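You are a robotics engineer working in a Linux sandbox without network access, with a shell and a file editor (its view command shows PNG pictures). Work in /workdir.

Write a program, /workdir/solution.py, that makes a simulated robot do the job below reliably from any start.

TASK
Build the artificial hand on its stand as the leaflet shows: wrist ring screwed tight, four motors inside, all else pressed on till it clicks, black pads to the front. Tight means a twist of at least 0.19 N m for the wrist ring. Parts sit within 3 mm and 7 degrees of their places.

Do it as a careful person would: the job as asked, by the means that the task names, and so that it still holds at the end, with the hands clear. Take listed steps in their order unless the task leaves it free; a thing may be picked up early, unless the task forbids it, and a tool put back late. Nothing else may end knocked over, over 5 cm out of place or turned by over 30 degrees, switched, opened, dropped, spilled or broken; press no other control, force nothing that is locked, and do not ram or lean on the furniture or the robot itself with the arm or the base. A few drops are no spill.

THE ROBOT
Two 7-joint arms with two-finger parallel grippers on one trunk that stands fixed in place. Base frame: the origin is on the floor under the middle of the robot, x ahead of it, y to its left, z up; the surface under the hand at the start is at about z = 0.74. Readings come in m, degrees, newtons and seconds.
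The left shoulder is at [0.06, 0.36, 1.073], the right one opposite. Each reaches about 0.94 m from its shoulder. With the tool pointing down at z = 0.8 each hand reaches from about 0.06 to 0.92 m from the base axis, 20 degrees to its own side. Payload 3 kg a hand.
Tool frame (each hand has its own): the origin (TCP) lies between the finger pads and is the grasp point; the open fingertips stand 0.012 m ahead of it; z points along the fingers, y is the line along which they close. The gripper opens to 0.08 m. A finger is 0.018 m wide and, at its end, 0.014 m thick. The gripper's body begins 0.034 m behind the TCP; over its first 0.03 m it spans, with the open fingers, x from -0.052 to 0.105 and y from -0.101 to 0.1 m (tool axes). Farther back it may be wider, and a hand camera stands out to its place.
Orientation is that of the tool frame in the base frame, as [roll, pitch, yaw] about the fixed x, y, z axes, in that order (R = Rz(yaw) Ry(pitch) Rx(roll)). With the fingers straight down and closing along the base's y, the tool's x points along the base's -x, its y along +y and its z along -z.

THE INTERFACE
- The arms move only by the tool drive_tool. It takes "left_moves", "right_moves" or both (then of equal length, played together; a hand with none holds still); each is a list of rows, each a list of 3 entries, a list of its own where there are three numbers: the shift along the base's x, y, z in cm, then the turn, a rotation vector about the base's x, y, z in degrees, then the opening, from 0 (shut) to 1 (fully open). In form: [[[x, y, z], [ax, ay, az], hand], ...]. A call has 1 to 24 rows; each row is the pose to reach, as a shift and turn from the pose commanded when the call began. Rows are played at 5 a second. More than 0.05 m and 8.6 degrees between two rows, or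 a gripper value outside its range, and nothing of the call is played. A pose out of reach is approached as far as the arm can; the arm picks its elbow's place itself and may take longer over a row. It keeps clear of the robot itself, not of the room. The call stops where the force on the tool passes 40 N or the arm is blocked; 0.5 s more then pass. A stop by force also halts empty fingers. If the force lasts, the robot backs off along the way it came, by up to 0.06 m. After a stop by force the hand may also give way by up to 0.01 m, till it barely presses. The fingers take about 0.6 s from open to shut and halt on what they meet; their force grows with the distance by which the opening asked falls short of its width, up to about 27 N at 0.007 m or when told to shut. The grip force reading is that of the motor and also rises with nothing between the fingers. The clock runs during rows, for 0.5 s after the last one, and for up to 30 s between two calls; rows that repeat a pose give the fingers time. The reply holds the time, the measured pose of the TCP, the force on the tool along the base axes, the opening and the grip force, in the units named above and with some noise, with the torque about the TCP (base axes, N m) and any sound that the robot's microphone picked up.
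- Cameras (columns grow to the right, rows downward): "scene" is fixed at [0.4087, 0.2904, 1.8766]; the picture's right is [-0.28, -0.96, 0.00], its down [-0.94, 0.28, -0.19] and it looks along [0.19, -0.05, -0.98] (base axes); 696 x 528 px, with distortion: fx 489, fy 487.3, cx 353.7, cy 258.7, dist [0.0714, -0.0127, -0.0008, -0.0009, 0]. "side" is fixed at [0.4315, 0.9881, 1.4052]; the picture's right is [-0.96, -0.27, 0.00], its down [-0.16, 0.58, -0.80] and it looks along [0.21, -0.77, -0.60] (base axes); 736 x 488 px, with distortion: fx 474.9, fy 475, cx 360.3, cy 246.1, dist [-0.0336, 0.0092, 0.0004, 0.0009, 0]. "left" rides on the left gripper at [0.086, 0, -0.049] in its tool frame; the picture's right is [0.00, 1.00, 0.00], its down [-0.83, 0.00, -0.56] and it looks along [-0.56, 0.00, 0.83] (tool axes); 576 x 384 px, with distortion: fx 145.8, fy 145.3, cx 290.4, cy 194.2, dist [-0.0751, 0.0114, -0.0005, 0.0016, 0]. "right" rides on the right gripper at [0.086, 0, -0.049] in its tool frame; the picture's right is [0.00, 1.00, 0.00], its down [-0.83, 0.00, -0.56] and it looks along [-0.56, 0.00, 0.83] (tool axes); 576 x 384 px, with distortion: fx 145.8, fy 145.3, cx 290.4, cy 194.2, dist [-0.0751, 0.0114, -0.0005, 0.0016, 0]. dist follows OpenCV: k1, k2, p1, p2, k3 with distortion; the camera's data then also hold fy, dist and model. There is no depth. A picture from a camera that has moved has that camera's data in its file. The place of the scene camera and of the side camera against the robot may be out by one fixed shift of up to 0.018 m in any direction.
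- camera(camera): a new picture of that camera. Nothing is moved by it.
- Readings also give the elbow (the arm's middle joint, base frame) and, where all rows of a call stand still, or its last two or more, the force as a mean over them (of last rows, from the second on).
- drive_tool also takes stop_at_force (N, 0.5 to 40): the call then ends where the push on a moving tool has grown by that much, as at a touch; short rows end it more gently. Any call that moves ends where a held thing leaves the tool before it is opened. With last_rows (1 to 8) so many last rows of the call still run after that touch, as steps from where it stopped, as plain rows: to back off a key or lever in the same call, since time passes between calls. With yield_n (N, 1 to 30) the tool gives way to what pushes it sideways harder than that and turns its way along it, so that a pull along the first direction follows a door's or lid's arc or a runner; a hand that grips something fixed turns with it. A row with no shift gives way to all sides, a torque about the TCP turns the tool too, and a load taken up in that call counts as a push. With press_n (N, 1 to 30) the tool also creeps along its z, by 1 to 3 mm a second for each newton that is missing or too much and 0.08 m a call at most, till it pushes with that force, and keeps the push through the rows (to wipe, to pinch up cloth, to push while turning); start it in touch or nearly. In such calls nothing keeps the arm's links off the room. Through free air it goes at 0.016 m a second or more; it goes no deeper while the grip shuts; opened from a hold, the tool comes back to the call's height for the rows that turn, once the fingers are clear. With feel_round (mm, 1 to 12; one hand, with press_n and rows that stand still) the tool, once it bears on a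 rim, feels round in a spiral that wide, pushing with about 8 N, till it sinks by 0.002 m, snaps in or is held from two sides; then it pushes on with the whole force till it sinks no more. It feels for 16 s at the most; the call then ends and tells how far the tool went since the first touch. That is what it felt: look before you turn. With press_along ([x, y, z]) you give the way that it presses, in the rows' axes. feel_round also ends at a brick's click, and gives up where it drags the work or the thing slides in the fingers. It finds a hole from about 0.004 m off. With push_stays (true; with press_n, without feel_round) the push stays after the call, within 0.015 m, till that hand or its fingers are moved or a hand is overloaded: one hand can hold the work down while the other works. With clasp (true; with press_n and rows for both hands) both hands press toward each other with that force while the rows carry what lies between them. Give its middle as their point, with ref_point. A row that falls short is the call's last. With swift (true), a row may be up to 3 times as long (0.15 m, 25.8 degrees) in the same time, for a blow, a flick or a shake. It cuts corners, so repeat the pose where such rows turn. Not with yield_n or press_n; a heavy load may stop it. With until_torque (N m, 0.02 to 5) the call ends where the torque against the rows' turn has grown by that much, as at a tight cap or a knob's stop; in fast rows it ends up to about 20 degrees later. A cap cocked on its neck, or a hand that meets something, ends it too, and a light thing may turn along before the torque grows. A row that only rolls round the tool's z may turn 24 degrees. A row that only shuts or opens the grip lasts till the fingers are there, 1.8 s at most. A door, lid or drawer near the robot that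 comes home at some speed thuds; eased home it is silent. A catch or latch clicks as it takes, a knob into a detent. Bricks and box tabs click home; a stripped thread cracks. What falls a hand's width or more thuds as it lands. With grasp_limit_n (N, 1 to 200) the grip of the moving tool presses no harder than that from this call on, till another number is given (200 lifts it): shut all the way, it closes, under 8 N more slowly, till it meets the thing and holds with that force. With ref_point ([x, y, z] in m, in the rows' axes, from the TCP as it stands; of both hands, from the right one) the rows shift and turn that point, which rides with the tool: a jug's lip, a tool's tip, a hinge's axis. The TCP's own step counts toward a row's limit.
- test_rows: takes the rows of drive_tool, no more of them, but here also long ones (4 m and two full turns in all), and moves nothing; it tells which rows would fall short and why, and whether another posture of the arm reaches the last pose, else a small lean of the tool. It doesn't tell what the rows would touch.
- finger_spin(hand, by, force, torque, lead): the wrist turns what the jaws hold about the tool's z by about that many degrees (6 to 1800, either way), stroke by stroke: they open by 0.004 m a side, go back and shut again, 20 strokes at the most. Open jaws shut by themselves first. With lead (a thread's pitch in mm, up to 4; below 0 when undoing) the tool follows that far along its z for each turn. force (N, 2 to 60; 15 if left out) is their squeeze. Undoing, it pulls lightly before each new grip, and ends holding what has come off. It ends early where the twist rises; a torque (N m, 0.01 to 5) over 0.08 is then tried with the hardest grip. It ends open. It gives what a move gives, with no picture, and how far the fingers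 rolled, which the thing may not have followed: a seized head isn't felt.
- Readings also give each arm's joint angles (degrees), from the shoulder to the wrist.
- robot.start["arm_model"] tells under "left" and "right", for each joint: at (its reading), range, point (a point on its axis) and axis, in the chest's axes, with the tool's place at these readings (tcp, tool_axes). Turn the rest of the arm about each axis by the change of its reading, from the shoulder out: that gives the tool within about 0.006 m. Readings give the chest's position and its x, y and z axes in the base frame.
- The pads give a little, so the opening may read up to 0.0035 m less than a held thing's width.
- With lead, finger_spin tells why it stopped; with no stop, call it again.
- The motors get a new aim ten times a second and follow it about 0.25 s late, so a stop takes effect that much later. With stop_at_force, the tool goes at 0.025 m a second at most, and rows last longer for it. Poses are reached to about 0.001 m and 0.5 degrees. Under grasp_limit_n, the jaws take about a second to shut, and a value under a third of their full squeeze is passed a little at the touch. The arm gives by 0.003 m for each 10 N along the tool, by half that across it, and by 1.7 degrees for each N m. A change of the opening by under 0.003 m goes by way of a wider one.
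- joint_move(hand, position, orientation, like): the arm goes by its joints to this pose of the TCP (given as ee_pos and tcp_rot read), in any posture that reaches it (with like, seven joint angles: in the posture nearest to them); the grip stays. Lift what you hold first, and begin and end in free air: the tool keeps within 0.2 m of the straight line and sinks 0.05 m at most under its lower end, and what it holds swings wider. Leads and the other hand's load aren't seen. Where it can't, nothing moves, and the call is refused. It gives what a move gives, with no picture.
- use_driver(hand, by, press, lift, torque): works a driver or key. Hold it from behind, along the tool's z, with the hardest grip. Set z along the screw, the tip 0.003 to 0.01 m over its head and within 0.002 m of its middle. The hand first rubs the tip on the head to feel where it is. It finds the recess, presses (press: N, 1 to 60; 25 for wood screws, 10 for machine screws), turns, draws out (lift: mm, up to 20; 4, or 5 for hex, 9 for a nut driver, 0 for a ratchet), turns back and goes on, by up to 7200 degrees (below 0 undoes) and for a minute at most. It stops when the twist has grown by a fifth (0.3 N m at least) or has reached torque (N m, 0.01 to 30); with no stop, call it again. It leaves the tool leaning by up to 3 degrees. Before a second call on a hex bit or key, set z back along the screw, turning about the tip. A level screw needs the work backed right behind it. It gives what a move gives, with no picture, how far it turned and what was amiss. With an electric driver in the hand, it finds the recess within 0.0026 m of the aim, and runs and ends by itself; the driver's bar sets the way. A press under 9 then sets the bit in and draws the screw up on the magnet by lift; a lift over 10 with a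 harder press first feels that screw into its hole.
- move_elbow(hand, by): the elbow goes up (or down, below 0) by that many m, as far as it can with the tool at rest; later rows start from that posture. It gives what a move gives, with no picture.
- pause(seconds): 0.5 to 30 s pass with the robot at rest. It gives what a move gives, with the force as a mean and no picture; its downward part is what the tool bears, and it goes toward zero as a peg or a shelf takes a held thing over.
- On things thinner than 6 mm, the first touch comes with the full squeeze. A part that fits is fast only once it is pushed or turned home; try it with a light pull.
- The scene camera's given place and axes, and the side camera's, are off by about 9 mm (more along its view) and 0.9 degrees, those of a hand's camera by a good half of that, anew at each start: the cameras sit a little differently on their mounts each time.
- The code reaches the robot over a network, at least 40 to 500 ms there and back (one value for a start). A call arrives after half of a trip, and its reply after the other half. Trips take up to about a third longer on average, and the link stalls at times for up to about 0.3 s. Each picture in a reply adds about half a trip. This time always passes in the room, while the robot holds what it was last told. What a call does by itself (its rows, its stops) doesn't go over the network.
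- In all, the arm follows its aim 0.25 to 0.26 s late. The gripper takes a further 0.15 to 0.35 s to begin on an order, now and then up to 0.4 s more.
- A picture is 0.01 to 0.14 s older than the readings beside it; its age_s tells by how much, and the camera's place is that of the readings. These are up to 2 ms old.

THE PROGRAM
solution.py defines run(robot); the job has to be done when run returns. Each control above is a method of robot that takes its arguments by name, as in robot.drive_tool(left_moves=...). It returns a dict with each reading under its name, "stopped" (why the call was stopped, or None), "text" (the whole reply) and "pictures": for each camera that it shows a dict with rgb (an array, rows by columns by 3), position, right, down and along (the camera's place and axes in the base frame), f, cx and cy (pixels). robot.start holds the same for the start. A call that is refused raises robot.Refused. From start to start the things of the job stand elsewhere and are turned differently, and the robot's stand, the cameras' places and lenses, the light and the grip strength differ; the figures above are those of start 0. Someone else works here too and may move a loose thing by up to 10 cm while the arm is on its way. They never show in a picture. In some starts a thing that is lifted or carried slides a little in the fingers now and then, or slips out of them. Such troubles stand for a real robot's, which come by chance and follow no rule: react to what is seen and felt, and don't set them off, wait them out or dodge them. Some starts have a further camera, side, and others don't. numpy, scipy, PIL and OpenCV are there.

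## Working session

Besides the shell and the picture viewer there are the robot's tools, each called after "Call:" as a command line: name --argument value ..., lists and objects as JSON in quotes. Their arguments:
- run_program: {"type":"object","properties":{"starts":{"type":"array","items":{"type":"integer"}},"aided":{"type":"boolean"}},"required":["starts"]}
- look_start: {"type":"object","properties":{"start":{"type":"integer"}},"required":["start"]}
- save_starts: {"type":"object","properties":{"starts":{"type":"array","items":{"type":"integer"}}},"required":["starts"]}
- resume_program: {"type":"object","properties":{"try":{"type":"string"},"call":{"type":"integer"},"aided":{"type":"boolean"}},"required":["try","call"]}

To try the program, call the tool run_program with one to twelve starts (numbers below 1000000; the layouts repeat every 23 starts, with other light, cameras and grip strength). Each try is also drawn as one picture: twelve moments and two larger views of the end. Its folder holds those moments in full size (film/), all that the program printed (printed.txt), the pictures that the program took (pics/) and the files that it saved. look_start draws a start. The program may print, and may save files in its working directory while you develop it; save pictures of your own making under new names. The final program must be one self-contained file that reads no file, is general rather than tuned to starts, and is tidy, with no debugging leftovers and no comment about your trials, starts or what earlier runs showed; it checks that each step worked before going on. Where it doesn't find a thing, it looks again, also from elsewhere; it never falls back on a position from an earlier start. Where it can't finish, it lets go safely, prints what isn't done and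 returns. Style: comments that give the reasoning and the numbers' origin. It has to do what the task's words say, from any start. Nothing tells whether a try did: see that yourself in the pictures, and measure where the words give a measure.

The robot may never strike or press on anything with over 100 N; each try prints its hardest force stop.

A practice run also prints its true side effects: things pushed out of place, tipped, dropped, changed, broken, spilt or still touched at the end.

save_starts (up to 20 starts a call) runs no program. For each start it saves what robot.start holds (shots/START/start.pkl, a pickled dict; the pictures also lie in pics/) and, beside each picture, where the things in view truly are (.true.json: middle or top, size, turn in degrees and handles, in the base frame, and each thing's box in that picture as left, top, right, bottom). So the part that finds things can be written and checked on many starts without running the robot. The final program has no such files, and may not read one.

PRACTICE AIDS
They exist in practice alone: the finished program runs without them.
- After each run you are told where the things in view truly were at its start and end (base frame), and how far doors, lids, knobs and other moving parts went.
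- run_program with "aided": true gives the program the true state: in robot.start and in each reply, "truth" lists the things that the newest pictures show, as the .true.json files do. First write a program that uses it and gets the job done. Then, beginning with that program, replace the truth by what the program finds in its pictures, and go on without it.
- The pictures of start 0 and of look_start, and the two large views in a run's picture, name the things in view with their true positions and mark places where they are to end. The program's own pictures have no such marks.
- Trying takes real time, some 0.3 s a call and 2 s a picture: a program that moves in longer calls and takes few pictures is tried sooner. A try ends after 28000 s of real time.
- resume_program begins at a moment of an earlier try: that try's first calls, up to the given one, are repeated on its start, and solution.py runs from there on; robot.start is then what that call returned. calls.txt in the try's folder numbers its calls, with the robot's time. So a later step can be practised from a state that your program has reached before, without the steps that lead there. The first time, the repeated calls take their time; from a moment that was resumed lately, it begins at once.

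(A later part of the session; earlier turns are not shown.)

```bash
cd /workdir; cat src/30_shapes.py src/40_views.py
```

```text
# ------------------------------------------------------------------------------------------
# Shapes. A thing is a set of convex pieces, each of one material.
# ------------------------------------------------------------------------------------------

def rect(z, half_x, half_y, radius=0, x=0, y=0):
    """Corners of a level rectangle, rounded by `radius`."""
    arc = np.radians([0, 45, 90]) if radius else [0]
    return [(x + a * (half_x - radius + radius * np.cos(t)), y + b * (half_y - radius + radius * np.sin(t)), z)
            for a in (-1, 1) for b in (-1, 1) for t in arc]


def block(z0, z1, half_x, half_y, radius=0, x=0, y=0):
    return rect(z0, half_x, half_y, radius, x, y) + rect(z1, half_x, half_y, radius, x, y)


def circle(z, radius, x=0, sides=20):
    radius *= 1 + (np.pi / sides) ** 2 / 3  # so that the polygon is as wide as the circle on average
    return [(x + radius * np.cos(t), radius * np.sin(t), z) for t in np.arange(sides) * 2 * np.pi / sides]


def rod(z0, z1, radius, x=0, sides=20):
    return circle(z0, radius, x, sides) + circle(z1, radius, x, sides)


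def peg(z0, z1, x=0, y=0, half_x=3.3, half_y=4.4):
    return 'steel', block(z0, z1 - 0.8, half_x, half_y, 0, x, y) + rect(z1, half_x - 0.8, half_y - 0.8, 0, x, y)


class Shape:
    """Convex pieces, given as (material, corners in mm)."""

    def __init__(self, pieces):
        self.materials = np.array([material for material, _ in pieces] + ['none'])
        self.pieces = [np.array(corners, float) * MM for _, corners in pieces]
        self.hulls = [ConvexHull(corners) for corners in self.pieces]
        self.first_plane, planes, edges, edge_planes, edge_piece = [], [], [], [], []
        for k, hull in enumerate(self.hulls):
            rounded = np.round(hull.equations * [1e3, 1e3, 1e3, 1e5])
            _, kept, face = np.unique(rounded, axis=0, return_index=True, return_inverse=True)
            face = face.ravel() + len(planes)
            for f, (triangle, neighbours) in enumerate(zip(hull.simplices, hull.neighbors)):
                for corner, other in enumerate(neighbours):
                    if other > f and face[f] != face[other]:
                        edges.append(hull.points[np.delete(triangle, corner)])
                        edge_planes.append((face[f], face[other]))
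                        edge_piece.append(k)
            self.first_plane.append(len(planes))
            planes.extend(hull.equations[kept])
        self.planes, self.edges = np.array(planes), np.array(edges)
        self.edge_planes, self.edge_piece = np.array(edge_planes), np.array(edge_piece)
        self.corners = np.vstack(self.pieces)
        self.middle = (self.corners.min(0) + self.corners.max(0)) / 2
        self.radius = np.linalg.norm(self.corners - self.middle, axis=1).max()

    def cast(self, origin, rays):
        """The piece that each ray meets first (-1: none), and after how many of its lengths."""
        rate = (rays @ self.planes[:, :3].T).astype(np.float32)
        rate[rate == 0] = 1e-12
        t = -(self.planes[:, :3] @ origin + self.planes[:, 3]).astype(np.float32) / rate
        enter = np.maximum.reduceat(np.where(rate < 0, t, -np.inf), self.first_plane, 1)
        leave = np.minimum.reduceat(np.where(rate > 0, t, np.inf), self.first_plane, 1)
        enter = np.where((enter < leave) & (enter > 0), enter, np.inf)
        t = enter.min(1)
        return np.where(np.isfinite(t), enter.argmin(1), -1), t

    def depth_inside(self, points):
        """How deep each point lies in the shape; below 0 outside."""
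        return -np.maximum.reduceat(points @ self.planes[:, :3].T + self.planes[:, 3], self.first_plane, 1).min(1)

    def outline(self, eye, step):
        """Points, `step` apart, where one material ends as seen from `eye`.

        Also gives the outward direction at each, and the materials inside and outside.
        """
        facing = self.planes[:, :3] @ eye + self.planes[:, 3] > 0
        edge = np.flatnonzero(facing[self.edge_planes[:, 0]] != facing[self.edge_planes[:, 1]])
        a, b = self.edges[edge, 0], self.edges[edge, 1]
        across = np.cross(b - a, a - eye)
        length = np.linalg.norm(across, axis=1) / np.linalg.norm(a - eye, axis=1)
        ends = np.cumsum(length)
        at = np.arange(step / 2, ends[-1], step)
        i = np.searchsorted(ends, at)
        points = b[i] - ((ends[i] - at) / length[i])[:, None] * (b - a)[i]
        outward, edge = unit(across[i]), edge[i]
        outward *= np.sign((outward * self.planes[self.edge_planes[edge], :3].sum(1)).sum(1))[:, None]
        inner, _ = self.cast(eye, points - 0.3 * MM * outward - eye)
        outer, t = self.cast(eye, points + 0.4 * MM * outward - eye)
        seen = (inner == self.edge_piece[edge]) & (self.materials[inner] != self.materials[outer])
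        seen &= t > 1 - 4 * MM / np.linalg.norm(points - eye, axis=1)
        return points[seen], outward[seen], self.materials[inner[seen]], self.materials[outer[seen]]

    def wire(self, spacing):
        """Points along the edges, at most `spacing` apart."""
        points = np.vstack([np.linspace(a, b, 2 + int(np.linalg.norm(b - a) / spacing)) for a, b in self.edges])
        return points[np.unique(np.round(points / MM), axis=0, return_index=True)[1]]

    def skin(self, spacing):
        """Points spread evenly over the outside, one for each `spacing` squared: places, normals, materials."""
        triangles = np.vstack([hull.points[hull.simplices] for hull in self.hulls])
        normals = np.vstack([hull.equations[:, :3] for hull in self.hulls])
        materials = np.repeat(self.materials[:-1], [len(hull.simplices) for hull in self.hulls])
        sides = triangles[:, 1:] - triangles[:, :1]
        ends = np.cumsum(np.linalg.norm(np.cross(sides[:, 0], sides[:, 1]), axis=1) / 2)
        i = np.searchsorted(ends, np.arange(spacing ** 2 / 2, ends[-1], spacing ** 2))
        weights = np.arange(len(i))[:, None] * [0.7548777, 0.5698403] % 1  # a sequence that fills a square evenly
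        weights = np.where(weights.sum(1, keepdims=True) > 1, 1 - weights, weights)
        points = triangles[i, 0] + (weights[..., None] * sides[i]).sum(1)
        outside = self.depth_inside(points + 0.02 * MM * normals[i]) < 0
        return points[outside], normals[i][outside], materials[i][outside]


# The sizes were measured by fitting these outlines to close pictures of each part. A part's own
# frame has its origin under the foot, z up and the black pad towards -y; the thumb is on the +x side.
PITCH = 21  # between the fingers, and between the motors
ROW = (np.arange(4) - 1.5) * PITCH
KNUCKLES = (19.8, 23.8, 26.8, 23.8)  # tops of the bar's four blocks

LABEL = ('black', block(11, 12.3, 21.5, 5.5, y=-44.2))  # the word FRONT on the stand's plate
STAND = Shape([
    ('steel', rod(0, 11, 59.5, sides=40) + circle(12, 58.5, sides=40)),
    ('steel', rod(12, 36, 19)), ('steel', rod(36, 51, 14.2)), peg(51, 74, half_x=9, half_y=6), LABEL])
RING = Shape([('blue', rod(0, 20, 22, sides=24)), ('any', rod(-0.05, 20.05, 15, sides=24))])
PALM = Shape([
    ('white', rect(0, 24.6, 13.9, 4) + rect(33.7, 42.8, 16, 4) + rect(69, 43.6, 15.4, 4)
     + rect(72.4, 43.4, 14.6, 4) + rect(74.8, 41, 12.2, 2)),
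    ('black', rect(17.4, 18, 3, y=-15.2) + rect(37.4, 32, 3, y=-15.2) + rect(65.3, 33.7, 3, y=-15.2)),
    ('dark', block(33, 55, 19.7, 11.15, y=24.15)), ('black', block(54, 55.05, 16.9, 7, y=25.5)),  # battery pocket
    ('white', block(25.3, 31, 19.55, 12, 3, 49.55, -3.1) + rect(32.5, 18, 10.5, 2, 49.55, -3.1)
     + rect(5, 2, 10, 0, 29, -3.1)), peg(32.5, 42.4, 58.4, -3.1)]  # the thumb's ledge
    + [('black', rod(73.8, 74.85, 6.2, x, 12)) for x in ROW])
MOTOR = Shape([('mirror', rod(0, 22.5, 6, sides=16)), ('gold', rod(22.5, 33, 6, sides=16) + circle(34, 5, sides=16))])
BAR = Shape([
    ('dark', rect(0, 41.8, 12.8, 1.5) + block(2.1, 16.5, 43.9, 14.9, 3) + rect(18.6, 41.8, 12.8, 1.5)),
    ('black', block(3.1, 15, 38.8, 2.35, y=-15.25))]
    + [('dark', block(17.6, top, 9.2, 10, x=x)) for x, top in zip(ROW, KNUCKLES)]
    + [peg(top, top + 9.9, x) for x, top in zip(ROW, KNUCKLES)])
BATTERY = Shape([('orange', block(0, 45, 16, 6.2)), ('black', block(22, 37, 13, 6.4))])
THUMB_LINK = Shape([
    ('yellow', rect(0, 8.8, 8.8, 1.5) + block(1.5, 11, 10.3, 10.3, 2.5)),
    ('yellow', rect(11, 10.3, 10.3, 2.5) + rect(32, 10.2, 10.3, 2.5, 11) + rect(33.5, 8.7, 8.8, 1.5, 11)),
    peg(33.5, 43.8, 12), ('black', rect(13.9, 7.1, 1.5, 0, 1.3, -9.9) + rect(27.6, 7.1, 1.5, 0, 9.4, -9.9))])
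THUMB_TIP = Shape([
    ('yellow', block(0, 9, 10, 10, 2)),
    ('yellow', rect(9, 10, 10, 2) + rect(23.7, 10, 9.75, 2, y=-1.25) + rect(31.2, 10, 9.7, 2, y=-4.5)
     + rect(34.2, 9.5, 5.9, 2, y=-7.6) + rect(35.8, 8, 2.4, 1, y=-8.4)),
    ('black', rect(14.3, 7, 1.5, y=-10.6) + rect(32.1, 7, 1.5, y=-12.8))])
LINK = Shape([
    ('white', rect(0, 7.5, 7.5, 1.5) + block(1.5, 37, 9, 9, 2.5) + rect(40, 7.5, 7.5, 1.5)),
    peg(40, 50), ('black', block(14, 34, 6, 1.8, y=-8.8))])
TIP = Shape([
    ('white', block(0, 10.7, 8.7, 8.5, 2)),
    ('white', rect(10.7, 8.7, 8.5, 2) + rect(26.3, 8.7, 8.5, 2, y=-1.2) + rect(33.5, 8.6, 7.7, 2, y=-3.9)
     + rect(40.8, 6.8, 6.6, 2, y=-6.4) + rect(43.6, 4.3, 3.2, 1, y=-8)),
    ('black', rect(14.3, 5.3, 1.5, y=-8.9) + rect(40.3, 5.3, 1.5, y=-13.2))])


def finger_pieces(opening):
    """Both fingers in the tool frame: they reach 12 mm past the TCP and widen towards the gripper's body."""
    pieces = []
    for side in (-1, 1):
        inner = opening / MM / 2
        pieces += [('robot', block(-9, 12, 9, 7, y=side * (inner + 7))),
                   ('robot', rect(-9, 9.5, 7, y=side * (inner + 9)) + block(-34, -20, 10.5, 8, y=side * (inner + 20)))]
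    return pieces


# The rest of the hand in the tool frame, measured with the other hand's camera.
HAND_PIECES = [
    ('robot', rect(-34, 19, 101, 10) + rect(-95, 31, 101, 15) + rect(-105, 31, 80, 15)),  # body
    ('robot', block(-82, -45, 11, 16, x=-41)),  # plug
    ('robot', rod(-175, -105, 46, sides=16)), ('robot', block(-160, -115, 25, 30, 10, y=-62))]  # wrist
CAMERA_PIECES = [('robot', rect(-48, 3, 14, x=94) + rect(-68, 18, 14, x=93) + rect(-84, 3, 14, x=90)),
                 ('robot', block(-100, -84, 3, 10, x=32) + block(-80, -64, 3, 10, x=80))]

FINGERS = Shape(finger_pieces(2 * MM)).wire(5 * MM)
BODY = np.vstack([Shape(HAND_PIECES[:2] + CAMERA_PIECES).wire(8 * MM), Shape(HAND_PIECES[2:]).wire(20 * MM),
                  [(x * MM, y * MM, -34 * MM) for x in (-2, 6, 14, 22) for y in range(-96, 97, 8)]])  # and its face


def finger_points(openings):
    """Points of both fingers, for one opening or for many."""
    return FINGERS + (np.asarray(openings)[..., None, None] / 2 - MM) * np.sign(FINGERS * [0, 1, 0])
# ------------------------------------------------------------------------------------------
# Pictures of the hand cameras, and the fit of a shape's outline to their edges
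# ------------------------------------------------------------------------------------------

class Camera:
    """The camera on one hand. `error` is how it truly sits on its mount, found from its own pictures."""

    def __init__(self, arm):
        self.arm = arm
        picture = arm.link.robot.start['pictures'][arm.side]
        self.size = np.array(picture['rgb'].shape[1::-1])
        self.matrix = np.array([[picture['f'], 0, picture['cx']], [0, picture['fy'], picture['cy']], [0, 0, 1]])
        self.distortion = np.array(picture['dist'], float)
        self.error = np.eye(4)
        self.mounts = []
        self.table_colour = None
        self.hand_depths = {}
        columns, rows = np.meshgrid(*map(np.arange, self.size))
        self.rays = self.directions(np.stack([columns, rows], -1)).astype(np.float32)

    def directions(self, pixels):
        flat = cv2.undistortPointsIter(pixels.reshape(-1, 1, 2).astype(float), self.matrix, self.distortion,
                                       None, None, (cv2.TERM_CRITERIA_COUNT, 20, 0))[:, 0]
        return unit(np.c_[flat, np.ones(len(flat))]).reshape(pixels.shape[:-1] + (3,))

    def project(self, points):
        """Pixels of points in the camera's frame. Points behind it land far outside the picture."""
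        depth = np.maximum(points[..., 2], 1 * MM)
        x, y = points[..., 0] / depth, points[..., 1] / depth
        k1, k2, p1, p2, k3 = self.distortion.tolist()
        (fx, _, cx), (_, fy, cy), _ = self.matrix.tolist()
        r2 = np.minimum(x * x + y * y, 25)
        scale = 1 + r2 * (k1 + r2 * (k2 + r2 * k3))
        return np.stack([fx * (x * scale + 2 * p1 * x * y + p2 * (r2 + 2 * x * x)) + cx,
                         fy * (y * scale + 2 * p2 * x * y + p1 * (r2 + 2 * y * y)) + cy], -1)

    @property
    def mount(self):
        """The camera's stated pose in the tool frame, averaged over the rounded readings."""
        mean = np.mean(self.mounts, 0)
        return frame(square_up(mean[:3, :3]), mean[:3, 3])

    def hand_depth(self, width):
        """For each pixel, the distance to the hand itself; endless where the view is free."""
        key = round(width / MM)
        if key not in self.hand_depths:
            hand, pose = Shape(finger_pieces(key * MM) + HAND_PIECES[:1]), self.mount @ self.error
            rays = self.rays[::2, ::2] @ pose[:3, :3].T
            depth = hand.cast(pose[:3, 3], rays.reshape(-1, 3))[1].reshape(rays.shape[:2])
            depth = ndimage.minimum_filter(depth, 5)  # a margin for the blur and the model's roughness
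            self.hand_depths[key] = cv2.resize(depth, tuple(self.size), interpolation=cv2.INTER_NEAREST)
        return self.hand_depths[key]

    def shoot(self):
        picture = self.arm.link.call('camera', camera=self.arm.side)['pictures'][self.arm.side]
        view = View(self, picture)
        self.mounts.append(inverse(self.arm.pose) @ view.stated)
        return view


class View:
    def __init__(self, camera, picture):
        self.camera, self.rgb, self.width = camera, picture['rgb'], camera.arm.width
        axes = np.array([picture['right'], picture['down'], picture['along']]).T
        self.stated = frame(square_up(axes), picture['position'])

    @property
    def pose(self):
        return self.stated @ self.camera.error

    @property
    def tool(self):
        return self.stated @ inverse(self.camera.mount)

    def locate(self, points, depth=None):
        """Where points of the base frame show: flat pixel index, distance, and whether they are in sight."""
        pose = self.pose.astype(np.float32)
        local = (points.astype(np.float32) - pose[:3, 3]) @ pose[:3, :3]
        pixels = np.rint(self.camera.project(local)).astype(int)
        column, row = pixels[..., 0], pixels[..., 1]
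        width, height = self.camera.size
        inside = (column > 2) & (row > 2) & (column < width - 3) & (row < height - 3)
        index = np.where(inside, row * width + column, 0)
        span = np.sqrt((local * local).sum(-1))
        if depth is None:
            depth = self.camera.hand_depth(self.width)
        return index, span, inside & (span < depth.ravel()[index] + 3 * MM)


def edge_offsets(view, pixels, normals, reach, inner, outer):
    """Looks across each outline point for the nearest strong edge: its offset in pixels and a weight."""
    steps = np.arange(-reach - 1, reach + 1.01, 0.5)
    profile = 0
    for aside in (-0.6, 0.6):
        at = (pixels + aside * normals[:, ::-1] * [1, -1])[:, None] + steps[:, None] * normals[:, None]
        profile = profile + cv2.remap(view.rgb, *at.astype(np.float32).transpose(2, 0, 1), cv2.INTER_CUBIC) / 2
    change, steps = profile[:, 2:] - profile[:, :-2], steps[1:-1]
    light = change.mean(-1)
    hue = np.linalg.norm(change - light[..., None], axis=-1)
    # Next to a black piece only an edge that is dark on that side counts.
    light = np.where((inner == 'black')[:, None], np.maximum(light, 0), light)
    light = np.where((outer == 'black')[:, None], np.minimum(light, 0), light)
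    strength = np.hypot(light, 2 * hue)
    peak = (strength[:, 1:-1] >= strength[:, :-2]) & (strength[:, 1:-1] > strength[:, 2:])
    merit = peak * np.sqrt(strength[:, 1:-1]) * np.exp(-0.5 * (steps[1:-1] / (0.7 * reach)) ** 2)
    k, i = merit.argmax(1) + 1, np.arange(len(pixels))
    before, top, after = strength[i, k - 1], strength[i, k], strength[i, k + 1]
    offsets = steps[k] + np.clip(0.25 * (before - after) / np.minimum(before - 2 * top + after, -1e-6), -0.5, 0.5)
    return offsets, peak.any(1) * top ** 2 / (top ** 2 + 10 ** 2)  # the grain is a few grey levels


def measure_outline(shape, pose, view, reach, others=()):
    """Compares the outline of a shape with a picture. `others` are things that may hide it.

    Gives the outline points (base frame), how fast their offsets change as they move, the
    offsets in pixels and their weights.
    """
    camera, eye = view.camera, view.pose[:3, 3]
    own_eye = carry(inverse(pose), eye[None])[0]
    step = 2 * np.linalg.norm(own_eye - shape.middle) / camera.matrix[0, 0]
    points, outward, inner, outer = shape.outline(own_eye, max(step, shape.radius / 25))
    sunk = (inner == 'mirror') & (points[:, 2] < 11 * MM)  # a motor's foot may be hidden in a rack
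    points, outward = carry(pose, points), outward @ pose[:3, :3].T
    seen = view.locate(points)[2] & ~sunk
    sight = unit(carry(pose, shape.middle[None])[0] - eye)
    for other in others:
        if np.linalg.norm(np.cross(other.middle - eye, sight)) < shape.radius + other.shape.radius:
            back = inverse(other.pose)
            origin = carry(back, eye[None])[0]
            seen &= other.shape.cast(origin, carry(back, points) - origin)[1] > 0.99
    if not seen.any():
        return np.zeros((0, 3)), np.zeros((0, 3)), np.zeros(0), np.zeros(0)
    points, outward = points[seen], outward[seen]
    probes = camera.project(carry(inverse(view.pose), points[:, None] + 1e-5 * np.eye(4, 3)))
    pixels, rates = probes[:, 3], (probes[:, :3] - probes[:, 3:]) / 1e-5
    along = (np.cross(outward, points - eye)[..., None] * rates).sum(1)
    normals = unit(along[:, ::-1] * [1, -1])
    rates = (rates * normals[:, None]).sum(2)
    sign = np.sign((rates * outward).sum(1))[:, None]
    return (points, sign * rates) + edge_offsets(view, pixels, sign * normals, reach, inner[seen], outer[seen])


def trust(offsets, weights, reach):
    """Weights that let stray edges count little and no single picture count too much."""
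    weights = weights / (1 + (offsets / (reach / 3)) ** 2)
    return weights * min(1, 60 / max(weights.sum(), 1e-9))


def moved_about(pose, centre, step):
    """A pose after a small step, given in the base's axes and turning about `centre`."""
    return shift(*centre) @ nudge(step) @ shift(*-centre) @ pose


def fit_outline(shape, pose, views, others=(), spread=(10, 10, 10, 10, 10, 20), reaches=(4, 3, 2, 2, 1.5), axes=np.eye(3)):
    """Moves a shape until its outline lies on the edges of the pictures.

    `spread` tells how far it may be off along and about `axes`, in mm and degrees. Returns the
    pose, and the share of the outline that has an edge within a pixel.
    """
    basis = np.kron(np.eye(2), axes) * np.r_[np.array(spread[:3]) * MM, np.radians(spread[3:])]
    gone, support = np.zeros(6), 0
    for reach in reaches:
        centre = carry(pose, shape.middle[None])[0]
        normal, right, near = np.eye(6), -gone, []
        for view in views:
            points, rates, offsets, weights = measure_outline(shape, pose, view, reach, others)
            rows = np.c_[rates, np.cross(points - centre, rates)] @ basis
            near.extend((np.abs(offsets) < 1) * weights)
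            weights = trust(offsets, weights, reach)
            normal, right = normal + rows.T @ (weights[:, None] * rows), right + rows.T @ (weights * offsets)
        step = np.linalg.solve(normal, right)
        pose, gone, support = moved_about(pose, centre, basis @ step), gone + step, np.sum(near) / (len(near) + 5)
    return pose, support


def match_features(views):
    """Rays that meet the same feature in two pictures: the numbers of both views, and both rays in their cameras."""
    sift, features = cv2.SIFT_create(contrastThreshold=0.02, enable_precise_upscale=True), {}
    for k, view in enumerate(views):
        free = ndimage.binary_erosion(np.isinf(view.camera.hand_depth(view.width)), iterations=10)
        marks, codes = sift.detectAndCompute(cv2.cvtColor(view.rgb, cv2.COLOR_RGB2GRAY), free.astype(np.uint8))
        small = [n for n, mark in enumerate(marks) if mark.size < 8]  # large blobs shift with the perspective
        if len(small) > 5:
            features[k] = view.camera.directions(np.array([marks[n].pt for n in small])), codes[small]
    numbers, rays = [], []
    for i, j in itertools.combinations(features, 2):
        if 0.02 < distance(views[i].pose, views[j].pose) < 0.45:
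            for best, second in cv2.BFMatcher().knnMatch(features[i][1], features[j][1], k=2):
                if best.distance < 0.7 * second.distance:
                    numbers.append((i, j))
                    rays.append((features[i][0][best.queryIdx], features[j][0][best.trainIdx]))
    if len(numbers) < 100:
        raise Trouble('the pictures have too little in common to calibrate the cameras')
    return np.array(numbers), np.array(rays)


def meet_rays(views, numbers, rays):
    """For pairs of rays: by how many pixels they miss each other, where they come closest, and if that is well defined."""
    poses = np.array([view.pose for view in views])[numbers]
    (o1, o2), (d1, d2) = poses[..., :3, 3].swapaxes(0, 1), (poses[..., :3, :3] @ rays[..., None])[..., 0].swapaxes(0, 1)
    n1, n2, across = np.cross(o2 - o1, d1), np.cross(o2 - o1, d2), np.cross(d1, d2)
    gaps = views[0].camera.matrix[0, 0] * (n1 * d2).sum(1) / np.sqrt((n1 ** 2).sum(1) + (n2 ** 2).sum(1))
    sine = np.maximum(np.linalg.norm(across, axis=1), 1e-6)
    spans = np.array([(n2 * across).sum(1), (n1 * across).sum(1)]) / sine ** 2
    return gaps, o1 + spans[0, :, None] * d1, (sine > 0.1) & (spans.min(0) > 0.06)


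MOUNT_SPREAD = np.r_[[5 * MM] * 3, np.radians([0.5] * 3)]  # of a hand camera, from the robot's description


def calibrate_on_features(cameras, views):
    """Finds how the cameras sit on their mounts, so that matched rays meet. Returns where they meet."""
    numbers, rays = match_features(views)
    gaps, _, defined = meet_rays(views, numbers, rays)
    likely = defined & (np.abs(gaps) < 12)  # a mount three spreads off shifts a near feature that far
    numbers, rays = numbers[likely], rays[likely]

    def misses(steps):
        for camera, step in zip(cameras, steps.reshape(-1, 6)):
            camera.error = nudge(step * MOUNT_SPREAD)
        return np.r_[meet_rays(views, numbers, rays)[0], 0.1 * steps]

    def descend(steps):
        for tolerance in (1.5, 0.6, 0.25):  # pixels
            result = least_squares(misses, steps, loss='cauchy', f_scale=tolerance, max_nfev=15)
            steps = result.x
        return result

    # Half of the matches are wrong, so the search can get stuck: it starts from several guesses.
    guesses = np.random.default_rng(0).normal(size=(3, 6 * len(cameras)))
    misses(min(map(descend, np.r_[0 * guesses[:1], guesses, -guesses]), key=lambda result: result.cost).x)
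    for camera in cameras:
        camera.hand_depths.clear()
    gaps, points, _ = meet_rays(views, numbers, rays)
    return points[np.abs(gaps) < 0.6]


def calibrate_on_things(cameras, things):
    """Refines the cameras' mounts together with the poses of things, from the outlines in their pictures."""
    size = 6 * len(cameras)
    # What stands on the table keeps its height, which fixes the cameras' height too. In a rack, motors stand 2 mm higher.
    grounded = [thing.foot < TABLE + 4 * MM and thing.kind.name != 'motor' for thing in things]
    spreads = [[0.01, 0.01, 1e-5 if fixed else 0.01, 1e-5, 1e-5, 0.3] for fixed in grounded]
    for thing, fixed in zip(things, grounded):
        thing.pose = raised(thing.pose, (TABLE - thing.foot) * fixed)
    for reach in (2.5, 2, 1.5, 1.5):
        prior = np.r_[np.tile(MOUNT_SPREAD, len(cameras)), np.ravel(spreads)]
        normal, right = np.diag(prior ** -2), np.zeros(len(prior))
        for k, thing in enumerate(things):
            for view in thing.views:
                others = [other for other in things if other is not thing]
                points, rates, offsets, weights = measure_outline(thing.shape, thing.pose, view, reach, others)
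                axes, eye = view.pose[:3, :3], view.pose[:3, 3]
                rows = np.c_[-rates @ axes, -np.cross(points - eye, rates) @ axes, rates, np.cross(points - thing.middle, rates)]
                index = np.r_[6 * cameras.index(view.camera) + np.arange(6), size + 6 * k + np.arange(6)]
                weights = trust(offsets, weights, reach)
                normal[np.ix_(index, index)] += rows.T @ (weights[:, None] * rows)
                right[index] += rows.T @ (weights * offsets)
        steps = np.linalg.solve(normal, right).reshape(-1, 6)
        for camera, step in zip(cameras, steps):
            camera.error = camera.error @ nudge(step)
        for thing, step in zip(things, steps[len(cameras):]):
            thing.pose = moved_about(thing.pose, thing.middle, step)
```

```bash
cd /workdir; cat src/45_kinds.py src/50_finding.py
```

```text
# ------------------------------------------------------------------------------------------
# The kinds of parts
# ------------------------------------------------------------------------------------------

def resting_poses(shape):
    """The ways in which a shape can rest on a level plane with its middle over the origin, upright first."""
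    centre = shape.skin(3 * MM)[0].mean(0)
    faces = ConvexHull(shape.corners).equations
    heights = -(faces[:, :3] @ centre + faces[:, 3])
    downs = [np.array([0, 0, -1.])]
    for face, height in sorted(zip(faces, heights), key=lambda pair: pair[1]):
        # Steady is a face on which a tilt of 9 degrees to any side leaves the centre higher.
        tilts = rotation(np.radians(9) * unit(np.cross(face[:3], np.array(list(itertools.product((-1.1, 0, 1), repeat=3))))))
        steady = ((shape.corners - centre) @ (tilts @ face[:3]).T).max(0).min() > height - 1e-5
        if steady and max(face[:3] @ down for down in downs) < np.cos(np.radians(25)):
            downs.append(face[:3])
    poses = []
    for down in downs:
        axis = np.cross(down, [0, 0, -1]) + [1e-9, 0, 0]
        pose = frame(rotation(unit(axis) * np.arccos(np.clip(-down[2], -1, 1)))) @ shift(*-shape.middle)
        poses.append(raised(pose, -carry(pose, shape.corners)[:, 2].min()))
    return np.array(poses)


class Grips:
    """The ways to hold a part: tool poses in its frame, the widths between the pads, and what each costs.

    A hold gives a point between two opposite faces, how the closing line lies, the width in mm, and
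    an extra cost if it is one for want of better.
    The hand may come from any side round the closing line, and take the point more or less deep.
    """

    def __init__(self, shape, holds):
        pad = np.array([(x, 0, z) for x in range(-8, 9, 2) for z in np.arange(-8.5, 12, 2)]) * MM
        approaches = np.array([about('y', angle) @ about('z', flip) @ DOWN @ offset(0, 0, -depth)
                               for angle in (-5, 5, *range(0, 360, 10)) for flip in (0, 180) for depth in range(0, 16, 3)])
        skin, rows = np.vstack([shape.skin(shape.radius / 9)[0], shape.corners]), []
        centre_of_mass = shape.pieces[0].mean(0)
        for centre, closing, width, *extra in holds:
            hand = Shape(finger_pieces((width + 2) * MM) + [('robot', block(-90, -31, 22, 101, x=10))])
            for pose in offset(*centre) @ closing @ approaches:
                sides = [shape.depth_inside(carry(pose, pad + [0, side * (width / 2 - 1.5) * MM, 0])) > 0 for side in (-1, 1)]
                contact = (sides[0] & sides[1]).mean()
                points = carry(inverse(pose), skin)
                if contact > 0.08 and hand.depth_inside(points).max() < 0:
                    passed = points[(np.abs(points[:, 0]) < 11 * MM) & (points[:, 2] < 13 * MM), 1]
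                    # Off the part's axis its weight, or the pressing, would turn it between the pads.
                    lever = np.linalg.norm((pose[:3, 3] - centre_of_mass)[:2])
                    rows.append((pose, width * MM, max(width * MM, 2 * np.abs(passed).max()),
                                 0.4 / contact + (lever / (15 * MM)) ** 2 + sum(extra)))
        self.poses, self.widths, self.spans, self.costs = map(np.array, zip(*rows))


class Kind:
    """`twins` are the turns that leave a part looking, and fitting, the same."""

    def __init__(self, name, shape, holds=(), count=1, twins=np.eye(4)[None], rests=None):
        self.name, self.shape, self.holds, self.count, self.twins = name, shape, holds, count, twins
        self.rests = resting_poses(shape) if rests is None else rests
        self.spacing = np.clip(shape.radius / 7, 2.5 * MM, 7 * MM)
        self.skin = shape.skin(self.spacing)
        self.colour = shape.materials[1 if shape.materials[0] == 'mirror' else 0]

    def grips(self):
        return Grips(self.shape, self.holds)


def round_rests(shape):
    """A round part stands, lies or stands on its head."""
    poses = about('x', np.array([0, 90, 180])) @ shift(*-shape.middle)
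    return np.array([raised(pose, -carry(pose, shape.corners)[:, 2].min()) for pose in poses])


ANY_TURN = about('z', np.arange(0, 360, 15))
FRONT, SIDES, ENDS = np.eye(4), about('z', 90), about('x', 90)  # closing along the part's y, x or z
KINDS = {kind.name: kind for kind in (
    Kind('stand', STAND, rests=np.eye(4)[None]),
    Kind('palm', PALM, [((0, 8.55, 45), FRONT, 53.5)] + [((x, -1.4, 60), FRONT, 33.6) for x in (-25, 0, 25)]
         + [((x, -1.4, 52), FRONT, 33.6) for x in (-31, 31)]
         + [((0, y, 44), SIDES, 39.4) for y in (26, 29)] + [((0, 0, 37.4), ENDS, 74.8)]),
    Kind('knuckle bar', BAR, [((x, -1.35, 9.5), FRONT, 32.5) for x in (-21, 0, 21)]
         + [((0, y, 33), SIDES, 69.6, 8) for y in (-3, 3)]),  # by its outer pegs, should it lie on its back
    Kind('wrist ring', RING, [((0, 0, 9.5), SIDES, 44)], twins=ANY_TURN, rests=round_rests(RING)),
    Kind('battery', BATTERY, [((0, y, z), SIDES, 32) for y, z in ((0, 22), (0, 38), (-3, 38), (3, 38))]
         + [((0, 0, 32), FRONT, 12.8)],
         twins=about('z', np.array([0, 180]))),
    Kind('thumb link', THUMB_LINK, [((5, -0.55, 20), FRONT, 21.7), ((9, -0.55, 27), FRONT, 21.7),
                                    ((12, 0, 39), FRONT, 8.8), ((5.5, 0, 21.5), about('y', 27.6) @ SIDES, 18.2)]),
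    Kind('thumb tip', THUMB_TIP, [((0, -2, 21), about('x', 5), 22.4), ((0, -0.5, 19), SIDES, 20.2)]),
    Kind('motor', MOTOR, [((0, 0, z), SIDES, 12) for z in (10, 30)], 4, ANY_TURN, round_rests(MOTOR)),
    Kind('finger link', LINK, [((0, -0.8, 27), FRONT, 19.6), ((0, 0, 27), SIDES, 18)], 4),
    Kind('fingertip', TIP, [((0, -2.4, 25), about('x', 9), 19), ((0, -1.5, 24), SIDES, 17.7)], 4))}


UNKNOWN = Kind('unknown', Shape([('any', rod(0, 20, 50))]), rests=np.eye(4)[None])  # what the fingers may have met


class Thing:
    """A part, or the stand. `views` are the pictures that show it where it is now."""

    def __init__(self, kind, pose, views=()):
        self.kind, self.shape, self.pose, self.views = kind, kind.shape, pose, list(views)
        self.built = False
        self.doubtful = False
        self.cleared = False  # it is known to be out of the building's way

    @property
    def middle(self):
        return carry(self.pose, self.shape.middle[None])[0]

    @property
    def loose(self):
        return bool(self.kind.holds) and not self.built

    @property
    def upright(self):
        return self.pose[2, 2] > np.cos(np.radians(10))

    @property
    def foot(self):
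        return carry(self.pose, self.shape.corners)[:, 2].min()

    @property
    def top(self):
        return carry(self.pose, self.shape.corners)[:, 2].max()


class Step:
    """A part's place in the palm's frame, and how far it goes in or on, both in mm."""

    def __init__(self, name, place, depth):
        self.kind, self.place, self.depth = KINDS[name], offset(*place), depth * MM


PALM_ON_STAND = offset(0, 0, 56)  # on the post, 36 mm high, and the tight ring


def leaflet_steps(row):
    """The leaflet's order. It leaves the order within four like parts free; `row` gives that."""
    return ([Step('wrist ring', (0, 0, -20), 38), Step('palm', (0, 0, 0), 18)]
            + [Step('motor', (ROW[k], 0, 53), 22) for k in row]
            + [Step('knuckle bar', (0, 0, 75), 12), Step('battery', (0, 26, 37.5), 18),
               Step('thumb link', (58.4, -3.1, 32.5), 10), Step('thumb tip', (70.4, -3.1, 66), 10)]
            + [Step('finger link', (ROW[k], 0, 75 + KNUCKLES[k]), 10) for k in row]
            + [Step('fingertip', (ROW[k], 0, 115 + KNUCKLES[k]), 10) for k in row])
# ------------------------------------------------------------------------------------------
# Finding things by their colours
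# ------------------------------------------------------------------------------------------

# Mean and spread of (lightness, warmth, greenness), all counted from the table's colour in the same
# camera, which takes out the light and the colour cast. The spreads are two to three standard deviations.
COLOURS = {
    'table': ((0, 0.01, 0), (0.7, 0.11, 0.08)),
    'wood': ((0, 0.87, 0.03), (0.8, 0.22, 0.08)),
    'white': ((0.3, 0.39, -0.02), (0.7, 0.16, 0.1)),
    'steel': ((0.2, 0.4, -0.02), (0.85, 0.17, 0.1)),
    'dark': ((-0.6, 0.26, -0.03), (0.65, 0.12, 0.1)),
    'black': ((-1.25, 0.34, -0.03), (0.85, 0.35, 0.2)),
    'mirror': ((-0.5, 0.3, 0), (0.9, 0.7, 0.2)),
    'blue': ((-0.5, -1.15, 0.02), (1.2, 0.75, 0.25)),
    'yellow': ((-0.2, 1.45, 0.38), (1.0, 0.75, 0.25)),
    'gold': ((-0.3, 1.6, 0.33), (1.0, 0.85, 0.25)),
    'orange': ((-0.2, 1.6, -0.02), (1.0, 0.6, 0.15)),
    'any': ((0, 0, 0), (99, 99, 99))}
SIGHT = 0.36  # beyond this a finger link is under 8 pixels wide

ORIGIN = np.array([0.2, -0.8])  # the maps cover what the arms can reach, and a margin
EXTENT = np.array([1.0, 1.8])
CELL = 2 * MM
FLAT = np.full(np.rint(EXTENT / CELL).astype(int), TABLE, np.float32)  # heights of a bare table


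def colour_features(rgb):
    red, green, blue = np.moveaxis(np.log(rgb.astype(np.float32) + 8), -1, 0)
    return np.stack([(red + green + blue) / 3, red - blue, green - (red + blue) / 2], -1)


def grid(cell, height):
    x, y = (np.arange(cell / 2, size, cell) + start for start, size in zip(ORIGIN, EXTENT))
    return np.stack(np.meshgrid(x, y, [height], indexing='ij'), -1)[:, :, 0]


def look_up(chart, points):
    """The values of a map under points; beyond the map, those of its border."""
    scale = np.float32(chart.shape[0] / EXTENT[0])
    i, j = (np.clip(((points[..., k] - np.float32(ORIGIN[k])) * scale).astype(np.int32), 0, chart.shape[k] - 1) for k in (0, 1))
    return chart[i, j]


def room_around(mask):
    """For each cell of a map, the distance to the nearest one outside the mask."""
    return cv2.distanceTransform(mask.astype(np.uint8), cv2.DIST_L2, 5) * (EXTENT[0] / mask.shape[0])


def learn_table_colour(camera, views):
    """The bare table fills most of what lies right under the camera over the work area."""
    cells = grid(5 * CELL, TABLE).reshape(-1, 3)
    cells = cells[(cells[:, 0] > 0.55) & (cells[:, 0] < 0.88)]
    colours = []
    for view in views:
        index, span, seen = view.locate(cells)
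        colours.append(colour_features(view.rgb.reshape(-1, 3)[index[seen & (span < 0.28)]]))
    colours = np.vstack(colours)
    camera.table_colour = np.median(colours[colours[:, 1] < np.percentile(colours[:, 1], 70)], 0)


class Evidence:
    """One picture sorted by colour, with how well each pixel is accounted for so far (0 to 1)."""

    def __init__(self, view):
        self.view = view
        features = colour_features(cv2.GaussianBlur(view.rgb.astype(np.float32), (3, 3), 0.6))
        features = (features - view.camera.table_colour).reshape(-1, 3).T.astype(np.float32)
        self.fits = np.empty((len(COLOURS), features.shape[1]), np.float16)
        for k, (mean, spread) in enumerate(COLOURS.values()):
            self.fits[k] = np.exp(-0.5 * sum(((f - m) / s) ** 2 for f, m, s in zip(features, mean, spread)) ** 2)
        mirror = list(COLOURS).index('mirror')  # a motor's can also takes on the colours around it
        self.fits[mirror] = np.maximum(self.fits[mirror], np.maximum(self.fit('table'), self.fit('wood')))
        self.depth = view.camera.hand_depth(view.width).ravel().copy()
        self.background = self.known = None

    def fit(self, material):
        return self.fits[list(COLOURS).index(material)]

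    def set_background(self, beyond):
        """Table and racks account for their own colours; what lies beyond the table top may have any."""
        pose = self.view.pose.astype(np.float32)
        rays = self.view.camera.rays.reshape(-1, 3) @ pose[:3, :3].T
        ground = pose[:3, 3] + rays * ((TABLE - pose[2, 3]) / np.minimum(rays[:, 2:], -1e-3))
        self.background = np.maximum(np.maximum(self.fit('table'), self.fit('wood')),
                                     np.where(look_up(beyond, ground), 0.8, 0.35)).astype(np.float32)
        self.known = self.background.copy()

    def account_for(self, thing):
        camera = inverse(thing.pose) @ self.view.pose
        middle = carry(inverse(camera), thing.shape.middle[None])[0]
        rays, span = self.view.camera.rays.reshape(-1, 3), np.linalg.norm(middle)
        cone = np.sqrt(1 - (thing.shape.radius / span) ** 2) if span > thing.shape.radius else -1
        near = np.flatnonzero(rays @ unit(middle).astype(np.float32) > cone)
        if len(near):
            piece, depth = thing.shape.cast(camera[:3, 3], rays[near] @ camera[:3, :3].T)
            front = depth < self.depth[near]
            near, colour = near[front], colour_numbers(thing.shape.materials[:-1])[piece[front]]
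            self.depth[near] = depth[front]
            self.known[near] = np.maximum(self.fits[colour, near], self.background[near])

    def gain(self, kind, poses, thinning=1, afresh=False):
        """For each pose of a part: the pixels that it accounts for better than before, and all that it covers."""
        points, normals, materials = (column[::thinning] for column in kind.skin)
        poses, eye = poses.astype(np.float32), self.view.pose[:3, 3].astype(np.float32)
        points = carry(poses, points.astype(np.float32))
        index, span, seen = self.view.locate(points, self.depth)
        facing = ((eye - points) * (normals.astype(np.float32) @ np.swapaxes(poses[:, :3, :3], 1, 2))).sum(-1)
        counted = (materials != 'any') & ~(afresh & (materials == 'black'))  # a glossy pad can pass for bare table
        area = seen * counted * np.maximum(facing, 0) / (span * (span ** 2 + 0.1 ** 2))
        area *= thinning * (kind.spacing * self.view.camera.matrix[0, 0]) ** 2
        better = self.fits[colour_numbers(materials), index] - (self.background if afresh else self.known)[index]
        return np.array([(area * better).sum(1), area @ np.where(materials == 'mirror', 0.2, 1)])


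def colour_numbers(materials):
    return np.array([list(COLOURS).index(material) for material in materials])


def chart_bare_table(evidence):
    """Maps of the cells in which some picture shows the bare table, and of those that any picture shows."""
    cells = grid(CELL, TABLE)
    bare, shown = np.zeros((2,) + cells.shape[:2])
    for item in evidence:
        window = np.ix_(*(np.abs(line - at) < SIGHT for line, at in zip((cells[:, 0, 0], cells[0, :, 1]), item.view.pose[:2, 3])))
        index, span, seen = item.view.locate(cells[window], item.depth)
        weight = (seen & (span < 1.3 * SIGHT)) / span ** 2
        bare[window] += weight * (item.fit('table')[index] > 0.5)
        shown[window] += weight
    return bare > 0.2 * shown + 1e-6, shown > 0


def nearest(evidence, point, count):
    """The pictures that show a point from nearest by."""
    ranked = []
    for k, item in enumerate(evidence):
        _, span, seen = item.view.locate(point + 12 * MM * np.r_[np.eye(3), -np.eye(3)])
        if seen.sum() >= 2 and span.mean() < SIGHT + 0.06:
            ranked.append((span.mean() / np.sqrt(seen.mean()), k))
    return [evidence[k] for _, k in sorted(ranked)[:count]]


def likely_spots(evidence, kind, area, count):
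    """Where the pictures agree that something of a part's colour is, of which nothing is known yet."""
    cell, best = 2 * CELL, 0
    inside = look_up(area, grid(cell, TABLE))
    for height in (8, 18, 30, 42):
        points = grid(cell, TABLE + height * MM)[inside]
        total, weights = np.zeros((2, len(points)))
        for item in evidence:
            near = np.flatnonzero(np.abs(points[:, 1] - item.view.pose[1, 3]) < SIGHT)
            index, span, seen = item.view.locate(points[near], item.depth)
            weight = (seen & (span < SIGHT + 0.06)) / (span ** 2 + 0.1 ** 2)
            fit = item.fit(kind.colour)[index]
            if 'black' in kind.shape.materials:
                fit = np.maximum(fit, 0.6 * item.fit('black')[index])
            total[near] += weight * (fit - item.known[index])
            weights[near] += weight
        chart = np.zeros(inside.shape)
        chart[inside] = np.maximum(total / (weights + 20), 0)  # 20 is the weight of one picture from 0.2 m
        best = np.maximum(best, ndimage.gaussian_filter(chart, kind.shape.radius / 6 / cell))
    peaks = (best == ndimage.maximum_filter(best, 2 * int(kind.shape.radius / 2 / cell) + 1)) & (best > 0.04)
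    return grid(cell, TABLE)[peaks][np.argsort(-best[peaks])[:count]]


SUPPORTS = (0, 11 * MM)  # the table; a rack or the stand's plate


def best_poses(evidence, kind, spot, thorough):
    """Tries a part near a spot in all its resting poses and headings, from coarse to fine steps.

    Gives the best pose, and the best in another way of resting if that comes close. Colours alone may
    mislead, as in a shadow; a thorough search also gives other headings and more of the runners-up.
    """
    def poses_of(trials):
        x, y, heading, support, rest = trials.T
        return frame(place=np.c_[x, y, TABLE + support]) @ about('z', heading) @ kind.rests[rest.astype(int)]

    def ranked(trials, thinning):
        poses = poses_of(trials)
        gains = sum(item.gain(kind, poses, thinning)[0] for item in evidence)
        return trials[np.argsort(-gains)], -np.sort(-gains)

    def refined(trials):
        for level, kept in ((2, 5), (4, 2), (8, 1)):
            around = np.array(list(itertools.product(*[(-1, 0, 1)] * 3, [0], [0]))) * [step, step, turn, 0, 0] / level
            trials, gains = ranked((trials[:kept, None] + around).reshape(-1, 5), 2 if level == 2 else 1)
        return gains[0], poses_of(trials[:1])[0]

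    step, turn = kind.shape.radius / 4, 30
    steps = step * np.array([(i, j) for i in range(-2, 3) for j in range(-2, 3) if i * i + j * j <= 5])
    rests = range(len(kind.rests) - (kind.name == 'wrist ring'))  # no picture tells whether it is upside down
    trials = np.array([(*(spot[:2] + aside), heading, support, rest) for aside in steps for heading in range(0, 360, turn)
                       for support in SUPPORTS for rest in rests])
    trials, gains = ranked(ranked(trials, 8)[0][:300], 2)
    if gains[0] <= 0:
        return []
    labels, tried, kept, share = np.c_[trials[:, 2] // 90 * thorough, trials[:, 3:]], *((14, 10, 0.6) if thorough else (3, 2, 0.85))
    ways = list(dict.fromkeys(map(tuple, labels)))
    ways = ways[:tried] + [way for way in ways[tried:] if way[2] == 0 and not thorough]  # standing upright is always tried
    results = sorted((refined(trials[(labels == way).all(1)]) for way in ways), key=lambda result: -result[0])
    return [pose for gain, pose in results[:kept] if gain > share * results[0][0]]


def lay_flat(kind, pose):
    """The pose tipped onto the nearest face on which the part can rest, and by how many degrees."""
    downs = (kind.twins[:, None, :3, :3] @ -kind.rests[None, :, 2, :3, None]).reshape(-1, 3) @ pose[:3, :3].T
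    down = downs[downs[:, 2].argmin()]
    angle = np.arccos(np.clip(-down[2], -1, 1))
    middle = carry(pose, kind.shape.middle[None])[0]
    return moved_about(pose, middle, np.r_[0, 0, 0, angle * unit(np.cross(down, [0, 0, -1]))]), np.degrees(angle)


def settle(thing, others):
    """Fits a thing to its pictures. Unless it clearly leans, it rests on a face, which pins its tilt and height.

    Returns the share of its outline that the pictures bear out, less a fifth if it leans.
    """
    free, free_support = fit_outline(thing.shape, thing.pose, thing.views, others, spread=(6, 6, 3, 4, 4, 15))
    thing.pose, lean = lay_flat(thing.kind, free)
    on_table = thing.foot < TABLE + 1.1 * MM
    thing.pose = raised(thing.pose, (TABLE - thing.foot) * on_table)
    thing.pose, support = fit_outline(thing.shape, thing.pose, thing.views, others, reaches=(2, 1.5),
                                      spread=(3, 3, 0 if on_table else 3, 0, 0, 10))
    if lean > 4 and support < 0.8 * free_support:
        thing.pose, support = free, 0.8 * free_support
    return support


def refit(item, kind, poses, others, **options):
    """Fits a part to one picture from several first guesses, of which the first is the likeliest.

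    Edges and colours count alike. Returns the best pose, and the share of its outline that is borne out.
    """
    poses, supports = map(np.array, zip(*(fit_outline(kind.shape, pose, [item.view], others, **options) for pose in poses)))
    gains, areas = item.gain(kind, poses)
    best = (supports + gains / (areas.max() + 20) + 0.08 * (np.arange(len(poses)) == 0)).argmax()
    return poses[best], supports[best]


SURE = 0.23  # the merit of a guess that needs no second look


class Guess(Thing):
    """A thing as some pictures suggest it."""

    def __init__(self, kind, pose, evidence, others):
        super().__init__(kind, pose, [item.view for item in evidence])
        self.evidence, self.challenged = evidence, False
        self.support = settle(self, others)

    def merit(self):
        """Joins what speaks for it: the edges along its outline, and the pixels that it accounts for.

        Real parts come to 0.2 and more. A white part on the steel plate has only its edges.
        """
        gain, area = np.array([item.gain(self.kind, self.pose[None])[:, 0] for item in self.evidence]).T
        if self.support < 0.27 or (gain / (area + 40)).min() < -0.3:
            return 0
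        return self.support * (gain.sum() / (area.sum() + 20) + 0.3) * (1 if self.upright else 0.93)


def look_alikes(thing, kind):
    """The poses in which a part of some kind could be mistaken for a thing: turned by quarters or end for end."""
    if kind.holds and kind.twins is not ANY_TURN and abs(kind.shape.radius / thing.shape.radius - 1) < 0.3:
        for flip, turn in itertools.product((0, 180), range(0, 360, 90)):
            pose = thing.pose @ shift(*thing.shape.middle) @ about('x', flip) @ about('z', turn) @ shift(*-kind.shape.middle)
            pose, lean = lay_flat(kind, pose)
            if lean < 20 and (kind is not thing.kind or flip or turn):
                yield raised(pose, thing.foot - Thing(kind, pose).foot)


def find_things(evidence, wanted, known, area):
    """Finds up to `wanted[kind]` more things of each of some kinds that have the same colour.

    Each spot is tried as every kind. The best guess is taken once it has stood up to its rivals,
    and then hides what lies behind it from the other guesses.
    """
    found, kinds = [], list(wanted)

    def lacking(kind):
        return wanted[kind] - sum(thing.kind is kind for thing in found)

    for turn in range(3):
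        spots = list(likely_spots(evidence, kinds[0], area, sum(map(lacking, kinds)) + 3))
        if turn == 2:  # on the stand's plate, colour may tell too little
            plate = about('z', np.arange(0, 360, 30)) @ offset(40, 0, 0)
            spots = [spot for thing in known if thing.kind.name == 'stand' and kinds[0].colour == 'white'
                     for spot in (thing.pose @ plate)[:, :3, 3]]
        guesses = []
        for rank, spot in enumerate(spots):
            near = nearest(evidence, spot + [0, 0, 0.025], 7)
            guesses += [Guess(kind, pose, near, known + found) for kind in filter(lacking, kinds) if near
                        for pose in best_poses(near, kind, spot, thorough=turn == 1 and rank < 2)]
        while True:
            guesses = [guess for guess in guesses if guess.merit() > 0.12
                       and not any(overlap(guess, thing) and not displaces(guess, thing) for thing in known + found)]
            best = max((guess for guess in guesses if lacking(guess.kind)), key=Guess.merit, default=None)
            if best is None:
                break
            if not best.challenged:
                rivals = [Guess(kind, pose, best.evidence, known + found) for kind in kinds for pose in look_alikes(best, kind)]
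                for guess in rivals + [best]:
                    guess.challenged = True
                guesses += rivals
                continue
            guesses.remove(best)
            merit = best.merit()
            if merit > 0.19:
                unlike = [(guess.merit(), guess.kind) for guess in guesses if overlap(guess, best) and (
                    guess.kind is not best.kind or angle_between(guess.pose, best.pose @ best.kind.twins).min() > 20)]
                # If it looks more like a kind of which all are known, one of those may be the mistake.
                for thing in known + found:
                    thing.doubtful |= any(kind is thing.kind is not best.kind and other > 1.1 * merit for other, kind in unlike)
                found.append(Thing(best.kind, best.pose, best.views))
                found[-1].doubtful = merit < max([SURE] + [1.15 * other for other, _ in unlike])
                for item in evidence:
                    item.account_for(best)
        if not any(map(lacking, kinds)):
            break
    return found


def overlap(a, b):
    points = carry(inverse(b.pose) @ a.pose, np.vstack([a.kind.skin[0], a.shape.middle]))
    return (b.shape.depth_inside(points) > 3 * MM).any()


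def displaces(a, b):
    """Whether a is a large part that has fallen where b stood, and must have pushed it away."""
    return b.loose and a.kind.name in ('palm', 'knuckle bar') and a.shape.radius > 1.4 * b.shape.radius and overlap(a, b)
```

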